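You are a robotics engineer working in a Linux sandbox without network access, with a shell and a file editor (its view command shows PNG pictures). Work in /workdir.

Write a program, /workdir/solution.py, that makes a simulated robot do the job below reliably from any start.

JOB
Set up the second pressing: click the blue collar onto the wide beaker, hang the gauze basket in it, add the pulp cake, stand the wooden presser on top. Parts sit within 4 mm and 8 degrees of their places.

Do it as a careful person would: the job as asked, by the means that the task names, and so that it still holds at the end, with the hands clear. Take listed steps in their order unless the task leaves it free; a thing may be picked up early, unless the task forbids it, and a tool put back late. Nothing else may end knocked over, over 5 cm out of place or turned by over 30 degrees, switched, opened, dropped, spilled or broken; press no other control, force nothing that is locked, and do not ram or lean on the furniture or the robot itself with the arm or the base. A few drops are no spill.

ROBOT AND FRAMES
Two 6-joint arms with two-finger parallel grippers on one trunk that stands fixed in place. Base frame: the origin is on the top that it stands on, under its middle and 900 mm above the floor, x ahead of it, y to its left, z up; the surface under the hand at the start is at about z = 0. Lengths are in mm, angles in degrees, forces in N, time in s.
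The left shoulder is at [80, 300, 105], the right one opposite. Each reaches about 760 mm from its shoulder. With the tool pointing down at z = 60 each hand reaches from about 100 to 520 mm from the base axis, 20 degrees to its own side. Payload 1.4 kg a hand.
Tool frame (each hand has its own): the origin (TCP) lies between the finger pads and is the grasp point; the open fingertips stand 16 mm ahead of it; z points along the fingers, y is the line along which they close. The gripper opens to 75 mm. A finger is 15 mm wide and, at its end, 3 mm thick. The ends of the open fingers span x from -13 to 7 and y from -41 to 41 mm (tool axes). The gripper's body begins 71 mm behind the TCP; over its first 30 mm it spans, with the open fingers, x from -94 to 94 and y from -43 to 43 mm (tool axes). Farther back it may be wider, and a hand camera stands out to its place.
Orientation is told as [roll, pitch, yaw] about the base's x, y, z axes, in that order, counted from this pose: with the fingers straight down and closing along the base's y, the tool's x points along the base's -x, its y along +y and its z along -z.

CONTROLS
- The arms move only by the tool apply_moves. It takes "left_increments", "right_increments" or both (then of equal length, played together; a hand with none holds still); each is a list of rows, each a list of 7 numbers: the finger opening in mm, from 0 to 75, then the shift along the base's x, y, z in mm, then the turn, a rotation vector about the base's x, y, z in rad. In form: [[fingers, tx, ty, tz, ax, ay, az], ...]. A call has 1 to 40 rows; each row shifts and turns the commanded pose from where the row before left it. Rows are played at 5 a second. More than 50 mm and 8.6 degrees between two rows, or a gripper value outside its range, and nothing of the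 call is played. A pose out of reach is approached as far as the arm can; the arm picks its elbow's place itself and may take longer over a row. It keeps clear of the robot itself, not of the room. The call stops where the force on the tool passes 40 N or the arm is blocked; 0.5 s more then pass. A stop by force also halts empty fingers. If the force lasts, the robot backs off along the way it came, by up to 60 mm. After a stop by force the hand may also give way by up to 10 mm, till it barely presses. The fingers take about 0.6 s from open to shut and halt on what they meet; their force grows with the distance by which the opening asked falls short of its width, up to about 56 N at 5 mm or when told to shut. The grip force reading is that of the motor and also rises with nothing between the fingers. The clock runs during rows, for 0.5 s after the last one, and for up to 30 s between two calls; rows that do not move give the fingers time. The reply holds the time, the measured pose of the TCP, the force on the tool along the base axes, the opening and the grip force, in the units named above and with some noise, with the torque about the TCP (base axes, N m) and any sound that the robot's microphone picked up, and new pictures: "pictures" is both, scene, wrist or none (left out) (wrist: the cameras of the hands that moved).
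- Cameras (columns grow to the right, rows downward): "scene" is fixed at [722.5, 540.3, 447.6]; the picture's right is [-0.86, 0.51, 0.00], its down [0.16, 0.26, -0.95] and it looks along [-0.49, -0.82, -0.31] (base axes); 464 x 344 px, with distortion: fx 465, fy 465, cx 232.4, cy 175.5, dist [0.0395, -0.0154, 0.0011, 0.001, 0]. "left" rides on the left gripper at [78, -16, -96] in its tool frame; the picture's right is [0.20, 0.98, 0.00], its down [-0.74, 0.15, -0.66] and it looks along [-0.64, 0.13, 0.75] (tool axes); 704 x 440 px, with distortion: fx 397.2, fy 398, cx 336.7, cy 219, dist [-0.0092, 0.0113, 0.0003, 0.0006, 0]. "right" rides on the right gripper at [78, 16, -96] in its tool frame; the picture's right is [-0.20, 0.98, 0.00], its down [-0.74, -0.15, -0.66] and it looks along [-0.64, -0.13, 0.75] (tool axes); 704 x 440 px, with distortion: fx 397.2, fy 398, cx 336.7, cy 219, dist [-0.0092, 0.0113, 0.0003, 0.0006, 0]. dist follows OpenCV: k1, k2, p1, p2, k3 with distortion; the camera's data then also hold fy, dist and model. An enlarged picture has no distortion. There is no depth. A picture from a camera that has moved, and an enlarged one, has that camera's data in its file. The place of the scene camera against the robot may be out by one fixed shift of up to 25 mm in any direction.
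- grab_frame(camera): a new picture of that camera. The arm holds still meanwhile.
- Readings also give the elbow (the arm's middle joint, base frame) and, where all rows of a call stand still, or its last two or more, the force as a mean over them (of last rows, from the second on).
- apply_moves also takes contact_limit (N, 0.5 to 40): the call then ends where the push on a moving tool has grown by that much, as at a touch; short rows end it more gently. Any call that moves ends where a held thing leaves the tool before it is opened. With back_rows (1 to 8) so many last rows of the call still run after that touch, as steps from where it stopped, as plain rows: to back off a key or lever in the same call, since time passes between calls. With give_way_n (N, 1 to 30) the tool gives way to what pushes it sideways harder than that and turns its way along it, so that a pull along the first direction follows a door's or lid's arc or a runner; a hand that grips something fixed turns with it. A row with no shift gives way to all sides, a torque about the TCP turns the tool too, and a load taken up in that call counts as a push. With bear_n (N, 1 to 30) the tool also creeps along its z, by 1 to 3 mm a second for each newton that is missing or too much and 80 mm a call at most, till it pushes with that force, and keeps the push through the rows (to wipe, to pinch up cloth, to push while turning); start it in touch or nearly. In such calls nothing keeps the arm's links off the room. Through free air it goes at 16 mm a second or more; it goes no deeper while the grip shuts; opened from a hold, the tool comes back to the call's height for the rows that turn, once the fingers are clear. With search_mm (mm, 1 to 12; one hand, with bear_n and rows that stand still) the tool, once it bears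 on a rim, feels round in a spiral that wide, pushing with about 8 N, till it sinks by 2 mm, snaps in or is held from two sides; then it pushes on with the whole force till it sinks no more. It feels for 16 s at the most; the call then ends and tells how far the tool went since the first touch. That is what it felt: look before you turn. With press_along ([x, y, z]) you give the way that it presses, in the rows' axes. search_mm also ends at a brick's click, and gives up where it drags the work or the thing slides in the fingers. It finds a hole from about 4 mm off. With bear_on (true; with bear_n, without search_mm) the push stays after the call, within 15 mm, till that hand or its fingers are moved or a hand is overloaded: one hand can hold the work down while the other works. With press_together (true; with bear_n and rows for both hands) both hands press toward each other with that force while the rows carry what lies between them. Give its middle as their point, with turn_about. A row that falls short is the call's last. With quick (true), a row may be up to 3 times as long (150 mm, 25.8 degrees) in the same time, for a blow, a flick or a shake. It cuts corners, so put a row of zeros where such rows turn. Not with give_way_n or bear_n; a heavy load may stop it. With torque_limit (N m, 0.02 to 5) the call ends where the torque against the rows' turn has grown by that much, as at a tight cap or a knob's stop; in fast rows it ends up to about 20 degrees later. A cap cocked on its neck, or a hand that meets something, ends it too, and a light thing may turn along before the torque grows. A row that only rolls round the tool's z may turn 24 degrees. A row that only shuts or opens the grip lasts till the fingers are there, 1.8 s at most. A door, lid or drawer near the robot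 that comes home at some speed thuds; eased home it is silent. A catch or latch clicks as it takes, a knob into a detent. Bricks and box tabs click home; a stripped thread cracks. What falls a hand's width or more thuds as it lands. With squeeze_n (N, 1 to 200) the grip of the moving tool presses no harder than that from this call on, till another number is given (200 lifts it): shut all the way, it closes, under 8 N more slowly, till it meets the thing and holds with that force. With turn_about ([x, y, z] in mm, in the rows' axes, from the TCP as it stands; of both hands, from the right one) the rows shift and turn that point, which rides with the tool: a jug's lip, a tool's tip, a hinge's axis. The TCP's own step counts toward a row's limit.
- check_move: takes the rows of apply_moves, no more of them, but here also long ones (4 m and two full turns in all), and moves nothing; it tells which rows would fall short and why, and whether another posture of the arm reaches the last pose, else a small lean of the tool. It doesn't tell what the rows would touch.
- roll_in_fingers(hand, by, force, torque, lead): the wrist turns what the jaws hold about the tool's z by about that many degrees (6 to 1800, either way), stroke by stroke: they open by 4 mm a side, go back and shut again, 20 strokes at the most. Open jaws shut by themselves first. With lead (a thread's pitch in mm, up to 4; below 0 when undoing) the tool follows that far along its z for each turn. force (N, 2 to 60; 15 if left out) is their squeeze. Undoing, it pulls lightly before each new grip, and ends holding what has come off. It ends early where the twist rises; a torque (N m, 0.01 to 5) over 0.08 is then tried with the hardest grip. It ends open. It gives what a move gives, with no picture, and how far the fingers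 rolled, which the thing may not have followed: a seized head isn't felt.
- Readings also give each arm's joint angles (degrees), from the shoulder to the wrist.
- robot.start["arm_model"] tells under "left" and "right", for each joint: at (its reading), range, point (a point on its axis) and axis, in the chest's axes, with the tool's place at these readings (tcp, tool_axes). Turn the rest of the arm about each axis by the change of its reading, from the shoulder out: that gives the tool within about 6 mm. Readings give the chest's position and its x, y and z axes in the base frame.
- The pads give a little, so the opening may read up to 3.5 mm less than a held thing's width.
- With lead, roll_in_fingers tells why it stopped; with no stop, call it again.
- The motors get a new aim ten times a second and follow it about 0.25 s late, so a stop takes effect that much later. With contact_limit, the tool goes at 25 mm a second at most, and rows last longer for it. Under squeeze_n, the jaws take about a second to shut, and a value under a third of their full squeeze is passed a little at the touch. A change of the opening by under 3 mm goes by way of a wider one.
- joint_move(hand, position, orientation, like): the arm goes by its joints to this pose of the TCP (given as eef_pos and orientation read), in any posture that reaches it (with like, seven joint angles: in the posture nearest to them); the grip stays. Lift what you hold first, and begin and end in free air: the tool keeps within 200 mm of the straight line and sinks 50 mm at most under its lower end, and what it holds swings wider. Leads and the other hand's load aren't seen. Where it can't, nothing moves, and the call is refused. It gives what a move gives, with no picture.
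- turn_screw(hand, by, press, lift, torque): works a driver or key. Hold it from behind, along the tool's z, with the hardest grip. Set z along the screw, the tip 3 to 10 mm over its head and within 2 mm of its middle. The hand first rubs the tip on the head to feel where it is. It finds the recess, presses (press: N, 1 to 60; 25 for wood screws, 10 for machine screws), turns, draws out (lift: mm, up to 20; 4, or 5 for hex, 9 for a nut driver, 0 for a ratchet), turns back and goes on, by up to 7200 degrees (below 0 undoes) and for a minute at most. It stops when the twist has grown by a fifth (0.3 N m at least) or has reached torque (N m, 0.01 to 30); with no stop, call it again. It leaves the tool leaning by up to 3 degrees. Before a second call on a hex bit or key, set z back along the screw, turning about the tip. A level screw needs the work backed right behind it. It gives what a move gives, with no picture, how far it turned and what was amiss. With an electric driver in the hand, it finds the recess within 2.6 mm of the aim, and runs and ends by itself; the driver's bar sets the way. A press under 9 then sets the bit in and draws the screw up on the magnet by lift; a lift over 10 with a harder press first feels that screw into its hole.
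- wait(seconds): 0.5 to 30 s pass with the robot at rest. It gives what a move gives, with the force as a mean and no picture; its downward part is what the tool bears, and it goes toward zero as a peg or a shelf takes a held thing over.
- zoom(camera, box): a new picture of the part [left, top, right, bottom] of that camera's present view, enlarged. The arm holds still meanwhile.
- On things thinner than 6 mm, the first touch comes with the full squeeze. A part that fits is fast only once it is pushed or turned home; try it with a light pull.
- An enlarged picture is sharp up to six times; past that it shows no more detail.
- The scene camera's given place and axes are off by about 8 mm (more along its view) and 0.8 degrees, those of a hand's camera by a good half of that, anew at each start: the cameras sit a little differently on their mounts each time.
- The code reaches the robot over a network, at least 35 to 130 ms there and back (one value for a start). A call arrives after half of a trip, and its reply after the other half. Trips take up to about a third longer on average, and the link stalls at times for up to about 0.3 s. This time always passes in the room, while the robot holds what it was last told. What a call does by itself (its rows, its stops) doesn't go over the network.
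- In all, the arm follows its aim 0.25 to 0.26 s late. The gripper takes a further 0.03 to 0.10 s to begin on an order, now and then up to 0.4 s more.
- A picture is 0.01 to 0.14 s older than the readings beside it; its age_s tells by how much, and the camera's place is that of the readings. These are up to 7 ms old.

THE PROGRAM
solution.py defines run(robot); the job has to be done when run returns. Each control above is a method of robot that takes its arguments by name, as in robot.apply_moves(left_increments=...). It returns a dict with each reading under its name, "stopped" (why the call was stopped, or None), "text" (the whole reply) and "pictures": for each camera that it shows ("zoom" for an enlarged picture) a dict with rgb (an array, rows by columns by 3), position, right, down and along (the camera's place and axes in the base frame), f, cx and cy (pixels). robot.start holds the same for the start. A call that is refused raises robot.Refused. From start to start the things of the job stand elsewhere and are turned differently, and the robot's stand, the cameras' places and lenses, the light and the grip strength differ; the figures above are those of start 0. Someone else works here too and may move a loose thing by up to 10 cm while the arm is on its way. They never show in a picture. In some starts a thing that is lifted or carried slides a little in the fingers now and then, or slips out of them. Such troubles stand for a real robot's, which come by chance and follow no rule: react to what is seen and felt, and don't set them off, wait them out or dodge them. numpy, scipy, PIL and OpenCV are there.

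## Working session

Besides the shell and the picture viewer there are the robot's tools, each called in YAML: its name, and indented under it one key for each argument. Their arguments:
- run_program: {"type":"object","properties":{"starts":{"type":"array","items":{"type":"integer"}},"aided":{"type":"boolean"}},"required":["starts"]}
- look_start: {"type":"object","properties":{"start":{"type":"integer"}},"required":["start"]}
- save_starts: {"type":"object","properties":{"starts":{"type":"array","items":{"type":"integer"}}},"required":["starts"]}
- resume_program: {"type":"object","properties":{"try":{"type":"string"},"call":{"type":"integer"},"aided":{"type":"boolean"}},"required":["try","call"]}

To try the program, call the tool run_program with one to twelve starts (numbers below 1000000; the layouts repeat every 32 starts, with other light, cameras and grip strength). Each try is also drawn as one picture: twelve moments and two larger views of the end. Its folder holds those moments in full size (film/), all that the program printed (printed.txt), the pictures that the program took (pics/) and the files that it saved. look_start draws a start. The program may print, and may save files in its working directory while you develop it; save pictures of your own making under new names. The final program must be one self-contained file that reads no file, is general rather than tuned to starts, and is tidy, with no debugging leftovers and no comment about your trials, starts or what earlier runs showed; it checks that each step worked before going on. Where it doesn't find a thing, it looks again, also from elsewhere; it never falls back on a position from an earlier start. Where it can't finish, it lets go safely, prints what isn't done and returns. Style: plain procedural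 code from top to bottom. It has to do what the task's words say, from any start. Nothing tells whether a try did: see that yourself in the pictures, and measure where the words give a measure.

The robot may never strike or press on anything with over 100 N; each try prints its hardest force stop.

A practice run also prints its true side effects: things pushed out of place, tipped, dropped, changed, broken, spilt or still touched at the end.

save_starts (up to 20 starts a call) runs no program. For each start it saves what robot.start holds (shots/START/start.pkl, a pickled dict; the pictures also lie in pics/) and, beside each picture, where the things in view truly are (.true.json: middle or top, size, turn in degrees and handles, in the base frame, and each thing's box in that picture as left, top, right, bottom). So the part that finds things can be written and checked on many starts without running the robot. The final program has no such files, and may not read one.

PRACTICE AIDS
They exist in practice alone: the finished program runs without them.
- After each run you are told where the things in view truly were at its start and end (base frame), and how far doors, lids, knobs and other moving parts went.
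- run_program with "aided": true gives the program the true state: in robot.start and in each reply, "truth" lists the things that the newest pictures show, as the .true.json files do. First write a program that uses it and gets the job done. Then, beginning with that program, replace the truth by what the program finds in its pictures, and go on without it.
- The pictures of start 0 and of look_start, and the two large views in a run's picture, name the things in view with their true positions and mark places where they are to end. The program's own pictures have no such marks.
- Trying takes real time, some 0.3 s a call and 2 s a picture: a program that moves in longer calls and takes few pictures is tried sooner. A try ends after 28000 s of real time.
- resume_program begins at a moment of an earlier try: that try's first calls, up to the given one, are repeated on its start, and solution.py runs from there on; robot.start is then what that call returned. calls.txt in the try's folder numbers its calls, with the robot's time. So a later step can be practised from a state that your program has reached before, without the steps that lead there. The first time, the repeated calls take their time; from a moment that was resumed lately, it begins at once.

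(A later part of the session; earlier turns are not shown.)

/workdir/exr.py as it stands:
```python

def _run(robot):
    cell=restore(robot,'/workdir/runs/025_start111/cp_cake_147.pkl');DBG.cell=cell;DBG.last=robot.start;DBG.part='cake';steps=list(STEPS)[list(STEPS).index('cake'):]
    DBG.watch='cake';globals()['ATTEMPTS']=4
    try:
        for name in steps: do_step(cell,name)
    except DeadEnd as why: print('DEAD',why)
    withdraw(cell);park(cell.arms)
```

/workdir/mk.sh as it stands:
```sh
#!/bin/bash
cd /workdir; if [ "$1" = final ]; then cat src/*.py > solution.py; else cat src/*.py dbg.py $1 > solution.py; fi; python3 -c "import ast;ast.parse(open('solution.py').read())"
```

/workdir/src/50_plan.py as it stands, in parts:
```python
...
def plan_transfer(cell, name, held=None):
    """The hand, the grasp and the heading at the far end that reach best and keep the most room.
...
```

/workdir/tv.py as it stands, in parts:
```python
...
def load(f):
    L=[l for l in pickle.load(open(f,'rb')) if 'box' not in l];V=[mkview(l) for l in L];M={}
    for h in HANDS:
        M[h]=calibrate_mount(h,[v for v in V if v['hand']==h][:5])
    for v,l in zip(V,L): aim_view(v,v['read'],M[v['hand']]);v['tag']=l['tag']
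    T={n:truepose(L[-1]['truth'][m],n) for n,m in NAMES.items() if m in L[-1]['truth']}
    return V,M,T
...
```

```bash
cd /workdir && ls runs | tail -22 && ./lg.sh 030_start186 2>/dev/null | grep -v "^ [HW]" | head -90; cat lg.sh res.py mem.py
```

```text
028_start152
028_start158
028_start41
029_start139
029_start146
029_start149
029_start152
029_start162
029_start163
029_start164
029_start172
029_start173
029_start175
029_start176
029_start182
030_start149
030_start164
030_start172
030_start175
030_start182
030_start186
030_start188
> survey t 0
errors [0.2 0.5 -1. 1.2 0.6 2.2 -0.1 -0.3 -0. 0.4 0.3 -1.1] [-0.2 0.6 -0.5 -0. -0.7 -0. 0.1 -0.4 -0. 0.6 -0.3 -1. ]
collar [220.8 265.8 0. ] 86 3 err [0.9 1.3 0. ]
basket [153.1 -9.4 0. ] -92 4 err [0.2 0.1 0. ]
presser [296.4 145.7 0. ] 0 2 err [1.4 0.7 0. ]
beaker [178.7 114.8 0. ] 0 4 err [0.7 -0.2 0. ]
cake [302.6 40. 0. ] 0 3 err [-0.4 1. -2. ]
clutter tumbler [73.8 17.6] -0; tumbler [295.3 -86.7] -0; tumbler [293.9 -86.3] 0; tumbler [295.8 -87.4] -0; pot [462.2 360. ] -140; pot [462.6 359.2] -140;
> do_step collar t 169
 > plan_transfer collar t 169
 plan left cost 57.7 side -1.0 pitch 15.0 pick_yaw -105.0 put_yaw -60.0
 > pick t 200
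 > sight beaker t 200
 view 10 call 26 tcp [126.7 107.1 150.1] open 45.6 F [1.1, -0.3, 1.7] 0.2 collar [219.9 264.5 0. ] t0
 fit beaker seen 0.93 sup 0.89 [179.1 114.5 0.3] tilt [0.4 0.2] moved [0.5 -0.2 0.3] err [1.1 -0.5 0.3]
 > sight collar t 211
 view 11 call 28 tcp [220.7 330.2 167.3] open 45.6 F [0.5, -2.1, 2.5] 0.0 collar [219.9 264.5 0. ] t0
 fit collar seen 0.89 sup 0.95 [220.6 268. -0.8] tilt [0.6 -0.9] moved [-0.6 2.1 -0.8] err [0.7 3.5 -0.8]
 MISS 29 [1.6 -1.4 -0. -0.2 0.6 1.9] F [0.9, 1.1, 2.6]
 relax [-3.8 -2.3 -25.1] F [0.6, -1.7, 2.7]
 MISS 31 [-2.4 4.4 7.2 -6.2 -1.8 -4.9] F [0.0, 1.0, -1.6]
 view 12 call 32 tcp [174. 282.8 85.9] open 45.6 F [0.0, 1.7, -1.8] 0.0 collar [219.9 264.5 0. ] t0
 fit collar seen 0.81 sup 0.92 [220.2 264.4 -1.3] tilt [0.5 0.1] moved [-0.7 -2.2 -1.3] err [0.4 -0.1 -1.3]
 relax [-7.1 -1.4 -55. ] F [-0.3, -1.5, 1.7]
 MISS 34 [-4.3 5.5 15.6 -12.3 -3.9 -8.7] F [1.0, 1.1, -2.5]
 relax [-11.9 -2.4 -92.7] F [0.1, -1.6, 1.7]
 MISS 36 [-7.1 4.9 25.8 -18.3 -6.7 -12.9] F [0.7, 2.7, -2.5]
Trying the collar again: the fingers missed the collar.
 > plan_transfer collar t 263
 plan left cost 60.0 side 1.0 pitch 22.0 pick_yaw -45.0 put_yaw -60.0
 > pick t 271
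 > sight beaker t 271
 view 13 call 42 tcp [181.6 156.3 150.9] open 46.4 F [0.0, 0.7, 1.4] 0.0 collar [219.9 264.5 0. ] t0
 fit beaker seen 0.94 sup 0.85 [179.5 113.8 -0.4] tilt [0.2 0.2] moved [0.9 -0.5 -0.4] err [1.5 -1.2 -0.4]
 > sight collar t 279
 view 14 call 44 tcp [179.9 351.3 150.6] open 46.4 F [1.9, -1.4, 1.3] 0.0 collar [219.9 264.5 0. ] t0
 fit collar seen 0.91 sup 0.85 [220.5 267.9 -1.1] tilt [0.4 -0.2] moved [0.2 3.2 -1.1] err [0.6 3.3 -1.1]
 REBASE [10.5 0.5 86.9]
 view 15 call 47 tcp [254.2 305.7 48.4] open 46.4 F [-0.6, 0.1, 1.5] 0.1 collar [219.9 264.5 0. ] t0
 fit collar seen 0.63 sup 0.84 [221.6 265.5 -1.6] tilt [0.5 -0.2] moved [1.1 -2. -1.6] err [1.7 1. -1.6]
 SWERVE [0. 25. 0.]
 > put t 313
 view 16 call 58 tcp [220.8 142.5 127.9] open 21.6 F [1.8, -1.6, 1.3] 37.3 collar [177.5 113.9 108. ] t1
 fit collar seen 0.57 sup 0.74 [179.1 113.5 109.3] tilt [-0.4 0.4] moved [1.1 0.4 0.1] err [1.6 -0.4 1.3]
 fit beaker seen 0.32 sup 0.82 [179.9 112.7 -0.1] tilt [-0. -0.] moved [1.2 -1.6 -0.1] err [1.9 -2.3 -0.1]
 view 17 call 60 tcp [221.9 141. 111.8] open 21.6 F [0.0, 0.9, 2.0] 36.9 collar [178.5 112.9 93. ] t1
 fit collar seen 0.56 sup 0.84 [179.8 112.3 93.4] tilt [0.7 -0.4] moved [-0. -0.1 -0.1] err [1.3 -0.6 0.4]
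 fit beaker seen 0.33 sup 0.88 [179.7 113.1 -0.2] tilt [0. -0.] moved [0.9 -1.2 -0.2] err [1.7 -1.9 -0.2]
 LINE collar True err [-0.3 1.3 0.6] pre [0.6 0.1 0.4]
 TEXT heard: snap
 relax [4.1 1. -15.2] F [-2.1, 1.5, 11.2]
 LOWER collar True rel [0.5 -0.1 0. ] est [0. 0.5 0.2]
 > in_place collar t 350
 view 18 call 77 tcp [143.4 187. 170.6] open 0.0 F [1.1, -1.3, 2.2] 40.9 collar [178.5 114.9 70. ] t0
 fit collar seen 0.93 sup 0.78 [178.5 115.5 71.7] tilt [0.5 0.1] moved [-0.3 1.2 1.7] err [-0. 0.6 1.7]
 SEAT collar [-0.3 1.2 1.6 0.5 0.1] true [0.5 -0.1 0. ] 0
> do_step basket t 355
 > plan_transfer basket t 358
 plan left cost 1.6 side 1.0 pitch 15.0 pick_yaw -75.0 put_yaw -75.0
 > pick t 361
 > sight collar t 361
 view 19 call 80 tcp [213.4 195.6 147.7] open 26.2 F [-0.2, 0.5, 1.4] 0.1 basket [152.9 -9.5 0. ] t0
 fit collar seen 0.78 sup 0.78 [179.6 114.6 70. ] tilt [0.1 0.8] moved [1.2 -0.9 -0. ] err [1.1 -0.3 -0. ]
 > sight basket t 367
 view 20 call 82 tcp [157.2 44.4 180.5] open 26.2 F [0.0, 4.1, -3.1] 0.0 basket [152.9 -9.5 0. ] t0
 fit basket seen 0.9 sup 0.79 [152.1 -11.9 -0.9] tilt [1.1 1.8] moved [-0.8 -2.1 -0.9] err [-0.7 -2.4 -0.9]
 view 21 call 85 tcp [188.8 0.3 91.4] open 26.2 F [0.2, -0.7, 2.0] 0.1 basket [152.9 -9.5 0. ] t0
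 fit basket seen 0.72 sup 0.75 [152.3 -12.7 -0.6] tilt [0.9 1.2] moved [0.1 -1.1 -0.6] err [-0.5 -3.1 -0.6]
 SWERVE [21.7 -12.5 0. ]
 > put t 395
 view 22 call 96 tcp [215. 127.2 173.5] open 3.0 F [2.0, -2.5, 1.4] 27.8 basket [178. 113.5 111. ] t1
 fit basket seen 0.77 sup 0.62 [178.7 112.7 109.5] tilt [2.3 1.6] moved [-0.3 -2. -0.1] err [0.7 -0.8 -1.5]
 fit collar seen 0.13 sup 0.85 [179.3 115.2 68.7] tilt [0. 0.] moved [-0.3 0.6 -1.3] err [0.8 0.3 -1.3]
 view 23 call 98 tcp [213.6 128.4 165.5] open 3.0 F [2.9, -1.8, 1.7] 27.3 basket [178. 115.5 99. ] t2
 fit basket seen 0.77 sup 0.68 [180. 115.4 99.5] tilt [-0.1 0. ] moved [-0.1 -0.3 -0.2] err [2. -0.1 0.5]
 fit collar seen 0.13 sup 0.8 [179. 116.1 69.7] tilt [0. 0.] moved [-0.7 1.4 -0.3] err [0.5 1.2 -0.3]
 LINE basket True err [1.5 -1.3 0.8] pre [0.8 0.2 0.5]
 relax [1.7 5.3 -1.1] F [-0.2, -2.7, 2.0]
 LOWER basket True rel [-0.5 1.6 -1. ] est [0.6 -0.9 -1.2]
 > in_place basket t 432
 view 24 call 114 tcp [228.9 159.2 159.6] open 0.3 F [-1.9, 1.3, -2.4] 39.2 basket [178. 116.5 45. ] t0
 fit basket seen 1.0 sup 0.62 [179.6 120.3 45.6] tilt [0.5 -0.7] moved [-1.2 -3.6 -4.6] err [1.6 3.8 0.6]
 SEAT basket [0.3 2.2 -2.2 -0.1 -0.1] true [-0.5 1.6 0. ] 0
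> do_step cake t 436
 > plan_transfer cake t 440
 plan left cost 15.3 side 1.0 pitch 8.0 pick_yaw -90.0 put_yaw -60.0
 > pick t 441
 > sight basket t 441
 view 25 call 117 tcp [172.6 124.3 149.2] open 74.9 F [0.8, -0.4, 2.0] 0.0 cake [303. 39. 2.] t0
 fit basket seen 1.0 sup 0.63 [179.5 115.5 43.2] tilt [-0.6 1.5] moved [-0.5 -1.4 -1.8] err [1.5 -1. -1.8]
#!/bin/bash
# lg.sh RUNGLOB from to : compact log
f=$(ls -d runs/$1*)/printed.txt
awk -v a="$2" -v b="$3" 'BEGIN{on=(a=="")} a!=""&&$0~a{on=1} b!=""&&on&&$0~b{exit} on' $f | awk '/^ *fit /{k=$2; if(k==last){buf=$0; next} if(buf!="")print buf; buf=$0; last=k; next} {if(buf!="")print buf; buf=""; last=""; print}' | grep -v "^$" | sed 's/  */ /g; s/\[ /[/g' | cut -c1-200
"""res.py RUN CPNAME [extra code] : builds solution.py to go on from that checkpoint; prints the call number"""
import sys,glob,os
d=glob.glob('runs/%s*'%sys.argv[1])[0];cp=sys.argv[2];n=int(cp.split('_')[-1]);part=cp.split('_')[0]
L=[l.split() for l in open(d+'/calls.txt') if 'apply_moves' in l]
extra=sys.argv[3] if len(sys.argv)>3 else ''
open('exr.py','w').write(f'''
def _run(robot):
    cell=restore(robot,'/workdir/{d}/cp_{cp}.pkl');DBG.cell=cell;DBG.last=robot.start;DBG.part='{part}';steps=list(STEPS)[list(STEPS).index('{part}'):]
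    {extra}
    try:
        for name in steps: do_step(cell,name)
    except DeadEnd as why: print('DEAD',why)
    withdraw(cell);park(cell.arms)
''')
os.system('./mk.sh exr.py');print(os.path.basename(d),'call',L[n-1][0])
from lib import *
import tracemalloc,resource
d='runs/030_start172'
print('base MB',resource.getrusage(0).ru_maxrss//1024)
cell,T=pickle.load(open(glob.glob(d+'/cp_collar_24.pkl')[0],'rb'))
class R:
    def check_move(s,**k): return {'text':''}
for a in cell.arms: a.robot=R()
V=pickle.load(open(d+'/views.pkl','rb'))[:5]
def m(label,f):
    tracemalloc.start();t=time.time();r=f();print(label,tracemalloc.get_traced_memory()[1]>>20,'MB',round(time.time()-t,2),'s');tracemalloc.stop();return r
A=cell.arms[0]
VV=m('views',lambda:[aim_view(dict(v,**features(cv2.imdecode(v['png'],1)),arm=A),v['tool'],A.mount) for v in V])
print({k:v.dtype for k,v in VV[0].items() if getattr(v,'ndim',0)==2 and v.shape[0]>100})
m('mount',lambda:calibrate_mount('left',VV))
m('search',lambda:sightings_in(cell,'cake',VV,0,25))
m('plan',lambda:plan_transfer(cell,'collar'))
m('viewpoint',lambda:viewpoint(cell,A,'collar',A.q,[],False))
cell.poses['cake']=cell.poses['basket'][0]+[5,0,4],np.eye(3)
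m('nudge',lambda:plan_nudge(cell))
```

```bash
cd /workdir && sed -n 1,110p runs/030_start186/calls.txt | cut -c1-150 | sed -n '24,100p'; cat lib.py | head -30
```

```text
24 52.0 s apply_moves
25 82.0 s check_move
26 82.2 s check_move
27 86.2 s apply_moves
28 86.9 s apply_moves
29 87.8 s check_move
30 94.2 s apply_moves
31 94.9 s apply_moves
32 97.5 s apply_moves
33 99.1 s apply_moves
34 100.1 s apply_moves
35 100.8 s apply_moves
36 103.1 s apply_moves
37 104.3 s apply_moves
38 106.6 s apply_moves
39 108.0 s apply_moves
40 109.0 s apply_moves
41 111.5 s apply_moves
42 113.1 s apply_moves
43 118.2 s apply_moves
44 119.8 s check_move
45 119.8 s check_move
46 119.9 s check_move
47 119.9 s check_move
48 120.0 s check_move
49 120.0 s check_move
50 120.0 s check_move
51 120.2 s check_move
52 124.0 s apply_moves
53 124.7 s apply_moves
54 125.8 s check_move
55 129.6 s apply_moves
56 130.3 s apply_moves
57 132.5 s apply_moves
58 134.7 s apply_moves
59 135.5 s apply_moves
60 137.4 s apply_moves
61 138.6 s apply_moves
62 139.5 s apply_moves
63 140.5 s apply_moves
64 142.4 s apply_moves
65 144.0 s apply_moves
66 145.8 s apply_moves
67 148.5 s apply_moves
68 152.1 s apply_moves
69 153.5 s apply_moves
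70 154.2 s apply_moves
71 155.5 s apply_moves
72 156.3 s apply_moves
73 157.3 s apply_moves
74 158.2 s apply_moves
75 159.2 s apply_moves
76 160.2 s apply_moves
77 161.1 s apply_moves
78 162.1 s apply_moves
79 163.1 s apply_moves
80 164.0 s apply_moves
81 165.0 s apply_moves
82 165.9 s apply_moves
83 166.9 s apply_moves
84 167.9 s apply_moves
85 169.2 s apply_moves
86 171.2 s apply_moves
87 172.3 s apply_moves
88 172.5 s check_move
89 174.5 s apply_moves
90 175.2 s apply_moves
91 179.0 s apply_moves
92 180.1 s check_move
93 180.2 s check_move
94 184.2 s apply_moves
95 184.9 s apply_moves
96 185.4 s check_move
97 187.8 s apply_moves
98 188.5 s apply_moves
99 191.5 s apply_moves
100 193.0 s apply_moves
import pickle,glob,sys,time
exec(''.join(open(f).read() for f in sorted(glob.glob('/workdir/src/*.py'))))
np.set_printoptions(precision=1,suppress=True,linewidth=190)
NAMES={'collar':'blue collar','beaker':'wide steel beaker','basket':'gauze basket','cake':'pulp cake','presser':'wooden presser','tumbler':'steel tumbler'}
def truepose(t,n):
    o={'collar':32.5,'basket':35.5}.get(n,0);c=np.array(t['centre'],float)-o*direction(np.array(t['yaw'],float));c[2]=t['foot_top_z'][0];return c,about_z(t['yaw'])
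def arms_of(s):
    st=pickle.load(open('/workdir/shots/%d/start.pkl'%(s%32),'rb'));r=SimpleNamespace(start=st)
    return {h:make_arm(r,h) for h in HANDS}
def views_of(d):
    V=pickle.load(open(d+'/views.pkl','rb'));A=arms_of(int(d.split('start')[-1]));M={v['hand']:v['mount'] for v in V}
    for h in M: A[h].mount=M[h]
    out=[]
    for v in V:
        rgb=cv2.imdecode(v['png'],1);w=dict(v,**features(rgb),rgb=rgb,arm=A[v['hand']]);A[v['hand']].lens=v['lens'];del w['png']
        out.append(aim_view(w,v['tool'],M[v['hand']]))
    return out,A
def show(v,fits,col=(0,255,0)):
    im=(255*(v['rgb'][:,:,::-1]/255)**.75*(0.75+.25*v['free'][...,None])).astype(np.uint8).copy()
    for f in fits:
        pts,_,_=visible_rings(v,f['name'],f['pose']);u=project(v,place_points(f['pose'],pts))
        for x in u[::2]: cv2.circle(im,(int(x[0]*8),int(x[1]*8)),6,f.get('col',col),-1,cv2.LINE_AA,3)
    cv2.putText(im,str(v['id']),(5,25),0,.8,(0,255,255),2);return im
```

```bash
cd /workdir && ls runs/030_start186 runs/030_start186/film; grep -n "TEXT" runs/030_start186/printed.txt | head; cat > t1.py <<'E'
from lib import *
d='runs/030_start186'
cell,T=pickle.load(open(glob.glob(d+'/cp_collar_24.pkl')[0],'rb'))
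class R:
    def check_move(s,**k): return {'text':''}
for a in cell.arms: a.robot=R()
_b=best_in_reach
def best_in_reach(o):
    o=sorted(o,key=lambda x:x.cost)
    for x in o[:14]: print(x.arm.hand,round(x.cost,1),x.side,x.pitch,x.pick_yaw,x.put_yaw,x.way[1],x.way[4])
    return o[0]
p=plan_transfer(cell,'collar')
print(cell.arms[0].low,cell.arms[0].high,cell.arms[0].points)
for k,v in T.items(): print(k,v['centre'],v['size'],v.get('yaw'))
E
python3 t1.py
```

```text
runs/030_start186:
calls.txt
cp_basket_112.pkl
cp_basket_77.pkl
cp_cake_114.pkl
cp_cake_151.pkl
cp_collar_24.pkl
cp_collar_39.pkl
cp_collar_75.pkl
cp_presser_153.pkl
cp_presser_186.pkl
cp_presser_188.pkl
dv
film
film.png
pics
printed.txt
solution.py
views.pkl

runs/030_start186/film:
00_0s.png
01_19s.png
02_39s.png
03_88s.png
04_107s.png
05_130s.png
06_153s.png
07_180s.png
08_213s.png
09_268s.png
10_315s.png
11_351s.png
72:      TEXT heard: snap
[-145.  -85.    5.  -85.    5. -115.] [170. 115. 172.  85. 175. 115.] [[ 59.9 300.2  64. ]
 [ 79.9 300.  104.9]
 [191.7 298.8 344.1]
 [442.9 296.3 366.4]
 [481.7 295.9 292.1]
 [441.9 295.9 257.1]]
wide steel beaker [178.0, 115.0, 40.0] [112.0, 112.0, 80.0] -90.0
gauze basket [151.0, -45.0, 30.0] [165.0, 94.0, 59.0] -93.0
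pulp cake [303.0, 39.0, 15.0] [52.0, 51.0, 26.0] -78.0
wooden presser [295.0, 145.0, 39.0] [67.0, 67.0, 78.0] -90.0
blue collar [221.0, 297.0, 8.0] [190.0, 125.0, 15.0] 88.0
strainer [397.0, 306.0, 76.0] [345.0, 180.0, 67.0] -139.0Traceback (most recent call last):
  File "/workdir/t1.py", line 14, in <module>
    for k,v in T.items(): print(k,v['centre'],v['size'],v.get('yaw'))
                                              ~^^^^^^^^
KeyError: 'size'
```

```bash
cd /workdir && cat > t1.py <<'E'
from lib import *
import lib
d='runs/030_start186'
cell,T=pickle.load(open(glob.glob(d+'/cp_collar_24.pkl')[0],'rb'))
class R:
    def check_move(s,**k): return {'text':''}
for a in cell.arms: a.robot=R()
def best_in_reach(o):
    o=sorted(o,key=lambda x:x.cost)
    for x in o[:14]: print(x.arm.hand,round(x.cost,1),x.side,x.pitch,x.pick_yaw,x.put_yaw,x.way[1],x.way[4])
    return o[0]
lib.best_in_reach=best_in_reach
p=plan_transfer(cell,'collar')
E
python3 t1.py
```

```text
left 57.7 -1 15 -105.0 -60.0 [ 10.1 -35.2 152.9  63.1  74.8 -97.1] [ 70.8 -15.1 126.   54.   92.1   8.5]
left 57.9 -1 15 -105.0 -45.0 [ 10.1 -35.2 152.9  63.1  74.8 -97.1] [ 69.9 -11.9 123.5  54.3  95.5  22.2]
left 58.0 -1 8 -105.0 -75.0 [ 21.4 -35.9 153.4  61.2  81.8 -85.6] [ 71.2 -11.1 122.8  60.   88.8  -5.7]
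left 58.0 -1 8 -105.0 -60.0 [ 21.4 -35.9 153.4  61.2  81.8 -85.6] [ 69.8  -8.2 120.4  59.6  90.7   7.7]
left 58.2 -1 8 -105.0 -90.0 [ 21.4 -35.9 153.4  61.2  81.8 -85.6] [ 71.9 -14.2 125.2  61.1  86.9 -19.9]
left 58.2 -1 15 -105.0 -75.0 [ 10.1 -35.2 152.9  63.1  74.8 -97.1] [ 70.9 -18.3 128.3  54.7  88.3  -6. ]
left 60.5 1 0 60.0 -90.0 [-12.  -26.9 150.5  55.9  89.2  46. ] [ 53.7   3.5 110.   66.2  89.5 -38.3]
left 60.8 1 22 -45.0 -60.0 [ -5.9 -21.1 146.8  39.6  72.7 -50.9] [ 42.8 -20.9 130.9  48.5  83.1 -18.1]
left 63.1 1 8 60.0 -90.0 [ -3.5 -33.6 152.5  56.1  95.8  54.3] [ 50.5  -2.7 115.3  60.8  84.5 -41.3]
left 64.5 1 22 -45.0 -45.0 [ -5.9 -21.1 146.8  39.6  72.7 -50.9] [ 44.  -24.6 133.3  49.   89.   -2.9]
left 65.2 1 0 60.0 -75.0 [-12.  -26.9 150.5  55.9  89.2  46. ] [ 50.3   2.2 111.3  66.1  89.4 -26.7]
left 65.4 1 22 -45.0 -75.0 [ -5.9 -21.1 146.8  39.6  72.7 -50.9] [ 42.7 -16.8 127.9  49.6  78.  -32.4]
left 66.1 -1 22 -105.0 -30.0 [  -0.7  -31.9  152.    65.5   68.6 -108.9] [ 71.8 -13.9 125.7  51.  103.7  37.7]
left 66.4 -1 22 -90.0 -30.0 [  5.7 -37.7 154.2  60.7  67.8 -85.9] [ 71.8 -13.9 125.7  51.  103.7  37.7]
```

View /workdir/runs/030_start186/film/04_107s.png

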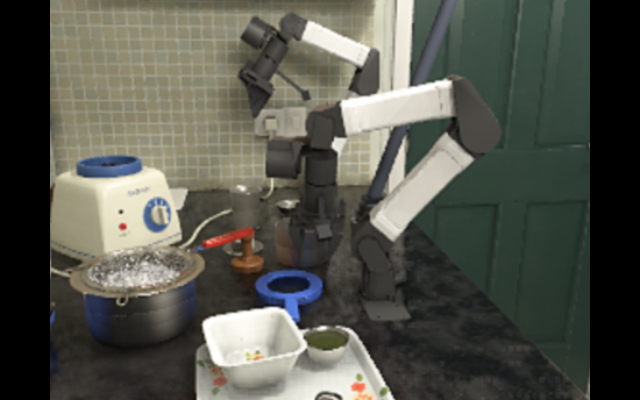

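```bash
cd /workdir && python3 res.py 030_start186 collar_24 "
    arm=cell.arms[0];plan=plan_transfer(cell,'collar');arm.grip=46
    def chk(ps,l):
        way = np.vstack([np.linspace(a, b, 4)[1:] for a, b in zip([arm.q, *ps], ps)])
        rows = [[float(arm.grip), *map(float, row)] for row in rows_through(arm, [arm.q + arm.lead, *way])]
        print(l,robot.check_move(left_increments=rows)['text'])
    chk(plan.way,'all');chk(plan.way[:2],'pick')
    g=grasp_pose('collar',plan.start[0],plan.pick_yaw,plan.pitch,plan.side)
    travel(arm, high_posture(cell, arm, g));print(DBG.last['text'])
    chk(plan.way[:2],'pick from high')
    for h in (90,70,50,30):
        q=solve(arm,raised(g,h),arm.q)[0];chk([q],str(h))
        glide(arm,raised(g,h),14);print(h,tool_pose(arm)[0]-g[0],arm.q,DBG.last['text'][:700])
    return
"
```

```text
030_start186 call 24
```

resume_program:
  try: "030_start186"
  call: 24
  aided: true

```text
start 186: the program ran to its end; ended at 64 s after 14 calls; force stops 0; side effects: none; picture: runs/031_start186/film.png
truly, at the start (base frame, mm): wide steel beaker middle [178.0, 115.0, 40.0], turned -90.0 degrees; gauze basket middle [151.0, -45.0, 30.0], turned -93.0 degrees; pulp cake middle [303.0, 39.0, 15.0], turned -78.0 degrees; wooden presser middle [295.0, 145.0, 39.0], turned -90.0 degrees; blue collar middle [221.0, 297.0, 8.0], turned 88.0 degrees; strainer middle [397.0, 306.0, 76.0], turned -139.0 degrees; coconut pulp middle [461.0, 360.0, 67.0]; steel pot middle [463.0, 361.0, 50.0], turned -90.0 degrees; kitchen scale tare button middle [495.0, -264.0, 19.0], slid to -0.0 (shut 0.0, open 2.0); kitchen scale middle [550.0, -350.0, 9.0], turned 180.0 degrees; mixer cord middle [447.0, -123.0, 18.0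]; mixer reset button middle [540.0, 104.0, 86.0], slid to -0.0 (shut 0.0, open 3.0); steel tumbler middle [294.0, -87.0, 53.0], turned -90.0 degrees; garlic bowl middle [170.0, -230.0, 12.0], turned -90.0 degrees; square bowl middle [291.0, 517.0, 32.0], turned -78.0 degrees; mixer plug middle [210.0, -473.0, 210.0], turned -180.0 degrees
truly, at the end (base frame, mm): wide steel beaker middle [178.0, 115.0, 40.0], turned -90.0 degrees; pulp cake middle [303.0, 39.0, 15.0], turned -78.0 degrees; wooden presser middle [295.0, 145.0, 39.0], turned -90.0 degrees; blue collar middle [221.0, 297.0, 8.0], turned 88.0 degrees; mixer plug middle [210.0, -473.0, 210.0], turned -180.0 degrees; chilli paste bowl middle [185.0, 497.0, 18.0], turned -90.0 degrees; strainer middle [397.0, 306.0, 76.0], turned -139.0 degrees; square bowl middle [291.0, 517.0, 32.0], turned -78.0 degrees; garlic bowl middle [170.0, -230.0, 12.0], turned -90.0 degrees; steel saucer middle [303.0, 39.0, 4.0], turned -78.0 degrees; square plate middle [246.0, 556.0, 8.0], turned -85.0 degrees; coconut pulp middle [461.0, 360.0, 67.0]; steel tumbler middle [294.0, -87.0, 53.0], turned -90.0 degrees; steel pot middle [463.0, 361.0, 50.0], turned -90.0 degrees; kitchen scale tare button middle [495.0, -264.0, 19.0], slid to -0.0 (shut 0.0, open 2.0); mixer cord middle [447.0, -123.0, 18.0]
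truly, parts that move: kitchen scale tare button slides from 0 (shut) to 2 (open) mm: -0 at the start, -0 to -0 on the way, -0 at the end; mixer reset button slides from 0 (shut) to 3 (open) mm: -0 at the start, -0 to -0 on the way, -0 at the end; mixer coupler turns from 0 (shut) to 360 (open) degrees: -0 at the start, -0 to -0 on the way, -0 at the end
```

```bash
cd /workdir && grep -v "^$" runs/031_start186/printed.txt | grep -v "^right\|^chest\|torque" | cut -c1-400 | head -90
```

```text
> plan_transfer collar t 58
plan left cost 57.7 side -1.0 pitch 15.0 pick_yaw -105.0 put_yaw -60.0
all every row is in reach
pick every row is in reach
MISS 25 [ 2.   0.9  1.  -1.4  1.6  2.1] F [0.4, 0.8, 2.5]
time_s: 58.5
left_eef_pos: [172.1, 276.3, 149.3]
left_orientation: [12.3, -11.2, -105.3]
left_force: [0.4, 0.8, 2.5]
left_opening: 45.9
left_gripper_force: 0.0
left_joint angles: [18.9, -45.8, 0.0, 126.1, 86.5, 79.9, -84.0]
left_elbow: [-100.9, 354.7, 288.7]
left joints allow a turn about the tool's z of: [0.0, -170.0]
pick from high left hand would fall short: row 3, 4, 5, 6 (row 3: the arm would meet the robot's body; short by 9.0 mm and 1.0 degrees; no clear posture reaches the last pose from here; it does with the tool turned by [4.0, 14.0, -4.0] degrees about the base axes)
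90 every row is in reach
90 [ 1.7 -0.6 86.9] [ 10.8 -34.9 131.8  84.7  75.1 -96.1] time_s: 60.1
left_eef_pos: [175.7, 277.2, 105.8]
left_orientation: [0.2, -15.1, -106.7]
left_force: [-0.3, -1.6, 1.4]
left_opening: 45.9
left_gripper_force: 0.1
left_joint angles: [10.6, -34.9, 0.0, 131.8, 84.6, 75.0, -96.2]
left_elbow: [-68.3, 323.8, 321.7]
left joints allow a turn about the tool's z of: [10.0, -220.0]
70 every row is in reach
70 [ 0.4  0.1 73.2] [ 10.1 -37.8 136.   81.6  74.8 -97.4] time_s: 61.4
left_eef_pos: [174.1, 278.2, 92.1]
left_orientation: [2.3, -15.2, -107.7]
left_force: [1.3, -1.7, 2.2]
left_opening: 45.9
left_gripper_force: 0.2
left_joint angles: [9.9, -37.8, 0.0, 136.0, 81.5, 74.7, -97.5]
left_elbow: [-79.7, 323.1, 315.2]
left joints allow a turn about the tool's z of: [10.0, -80.0]
50 every row is in reach
50 [-0.4 -0.3 47.8] [ 10.2 -35.9 141.1  76.7  74.7 -97.2] time_s: 62.6
left_eef_pos: [172.8, 277.9, 66.6]
left_orientation: [0.1, -15.5, -106.9]
left_force: [0.4, 0.3, 2.5]
left_opening: 45.9
left_gripper_force: 0.1
left_joint angles: [10.0, -35.9, 0.0, 141.1, 76.6, 74.6, -97.1]
left_elbow: [-72.9, 325.3, 321.8]
left joints allow a turn about the tool's z of: [0.0, -60.0]
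30 left hand would fall short: row 2, 3 (row 2: the arm would meet the robot's body; short by 4.0 mm and 0.0 degrees; no clear posture reaches the last pose from here; it does with the tool turned by [4.0, 14.0, -4.0] degrees about the base axes)
relax [ -1.8  -0.6 -14.8] F [1.8, 0.7, 1.2]
MISS 30 [ 0.1 -3.4  6.4 -6.4  0.2 -0.3] F [-1.2, -0.6, -2.0]
30 [-1.6  0.  52.6] [ 10.  -33.5 139.1  78.6  74.6 -96.8] time_s: 64.3
left_eef_pos: [171.5, 278.5, 71.3]
left_orientation: [-2.5, -15.7, -105.9]
left_force: [-1.2, -0.6, -2.0]
left_opening: 45.9
left_gripper_force: 0.0
left_joint angles: [10.0, -33.5, 0.0, 139.1, 78.6, 74.6, -96.8]
left_elbow: [-65.2, 321.9, 325.8]
left joints allow a turn about the tool's z of: [10.0, -70.0]
END collar [ 41.9 149.5 -70. ] t0; basket [ -67.  -274.1   25. ] t0; cake [150.1  48.5  -2. ] t0; presser [142.1 154.5 -30. ] t0;
done 77 cpu 2 MB 101
```

```bash
cd /workdir && python3 res.py 030_start186 collar_24 "
    arm=cell.arms[0];plan=plan_transfer(cell,'collar')
    def chk(ps,l,n=4):
        way = np.vstack([np.linspace(a, b, n)[1:] for a, b in zip([arm.q, *ps], ps)])
        rows = [[float(arm.grip), *map(float, row)] for row in rows_through(arm, [arm.q + arm.lead, *way])]
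        print(l,arm.opening,robot.check_move(left_increments=rows)['text'])
    chk(plan.way[:2],'pick')
    chk(plan.way[:2],'pick10',10)
    set_grip(arm,46)
    chk(plan.way[:2],'pick')
    chk(plan.way[:2],'pick10',10)
    g=grasp_pose('collar',plan.start[0],plan.pick_yaw,plan.pitch,plan.side)
    travel(arm, high_posture(cell, arm, g))
    chk(plan.way[:2],'pick from high')
    set_grip(arm,0)
    chk(plan.way[:2],'pick from high')
    arm.grip=46
    chk(plan.way[:2],'pick from high, asked 46')
    return
"
```

```text
030_start186 call 24
```

resume_program:
  try: "030_start186"
  call: 24
  aided: true

```text
start 186: the program ran to its end; ended at 62 s after 11 calls; force stops 0; side effects: none; picture: runs/032_start186/film.png
truly, at the start (base frame, mm): wide steel beaker middle [178.0, 115.0, 40.0], turned -90.0 degrees; gauze basket middle [151.0, -45.0, 30.0], turned -93.0 degrees; pulp cake middle [303.0, 39.0, 15.0], turned -78.0 degrees; wooden presser middle [295.0, 145.0, 39.0], turned -90.0 degrees; blue collar middle [221.0, 297.0, 8.0], turned 88.0 degrees; strainer middle [397.0, 306.0, 76.0], turned -139.0 degrees; coconut pulp middle [461.0, 360.0, 67.0]; steel pot middle [463.0, 361.0, 50.0], turned -90.0 degrees; kitchen scale tare button middle [495.0, -264.0, 19.0], slid to -0.0 (shut 0.0, open 2.0); kitchen scale middle [550.0, -350.0, 9.0], turned 180.0 degrees; mixer cord middle [447.0, -123.0, 18.0]; mixer reset button middle [540.0, 104.0, 86.0], slid to -0.0 (shut 0.0, open 3.0); steel tumbler middle [294.0, -87.0, 53.0], turned -90.0 degrees; garlic bowl middle [170.0, -230.0, 12.0], turned -90.0 degrees; square bowl middle [291.0, 517.0, 32.0], turned -78.0 degrees; mixer plug middle [210.0, -473.0, 210.0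], turned -180.0 degrees
truly, at the end (base frame, mm): wide steel beaker middle [178.0, 115.0, 40.0], turned -90.0 degrees; gauze basket middle [151.0, -45.0, 30.0], turned -93.0 degrees; pulp cake middle [303.0, 39.0, 15.0], turned -78.0 degrees; wooden presser middle [295.0, 145.0, 39.0], turned -90.0 degrees; blue collar middle [221.0, 297.0, 8.0], turned 88.0 degrees; mixer plug middle [210.0, -473.0, 210.0], turned -180.0 degrees; chilli paste bowl middle [185.0, 497.0, 18.0], turned -90.0 degrees; garlic bowl middle [170.0, -230.0, 12.0], turned -90.0 degrees; strainer middle [397.0, 306.0, 76.0], turned -139.0 degrees; square bowl middle [291.0, 517.0, 32.0], turned -78.0 degrees; steel tumbler middle [294.0, -87.0, 53.0], turned -90.0 degrees; steel saucer middle [303.0, 39.0, 4.0], turned -78.0 degrees; coconut pulp middle [461.0, 360.0, 67.0]; square plate middle [246.0, 556.0, 8.0], turned -85.0 degrees; steel pot middle [463.0, 361.0, 50.0], turned -90.0 degrees; kitchen scale tare button middle [495.0, -264.0, 19.0], slid to -0.0 (shut 0.0, open 2.0)
truly, parts that move: kitchen scale tare button slides from 0 (shut) to 2 (open) mm: -0 at the start, -0 to -0 on the way, -0 at the end; mixer reset button slides from 0 (shut) to 3 (open) mm: -0 at the start, -0 to -0 on the way, -0 at the end; socket switch turns from -8 (shut) to 8 (open) degrees: 8 at the start, 8 to 8 on the way, 8 at the end
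```

```bash
cd /workdir && grep -v "^$" runs/032_start186/printed.txt | grep -v "^right\|^chest\|torque" | cut -c1-300 | head -90
```

```text
> plan_transfer collar t 8
plan left cost 57.7 side -1.0 pitch 15.0 pick_yaw -105.0 put_yaw -60.0
pick 0.4 every row is in reach
pick10 0.4 every row is in reach
pick 45.7 left hand would fall short: row 3, 4, 5, 6 (row 3: the arm would meet the robot's body; short by 13.0 mm and 6.0 degrees; no clear posture reaches the last pose from here; it does with the tool turned by [4.0, 14.0, -4.0] degrees about the base axes)
pick10 45.7 left hand would fall short: row 9, 10, 11, 12, 13, 14, 15, 16, 17, 18 (row 9: the arm would meet the robot's body; short by 10.0 mm and 4.0 degrees; no clear posture reaches the last pose from here; it does with the tool turned by [4.0, 14.0, -4.0] degrees about the base axes)
pick from high 45.7 left hand would fall short: row 3, 4, 5, 6 (row 3: the arm would meet the robot's body; short by 11.0 mm and 1.0 degrees; no clear posture reaches the last pose from here; it does with the tool turned by [4.0, 14.0, -4.0] degrees about the base axes)
pick from high 0.0 every row is in reach
pick from high, asked 46 0.0 every row is in reach
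END collar [ 41.9 149.5 -70. ] t0; basket [ -67.  -274.1   25. ] t0; cake [150.1  48.5  -2. ] t0; presser [142.1 154.5 -30. ] t0;
done 22 cpu 2 MB 101
```

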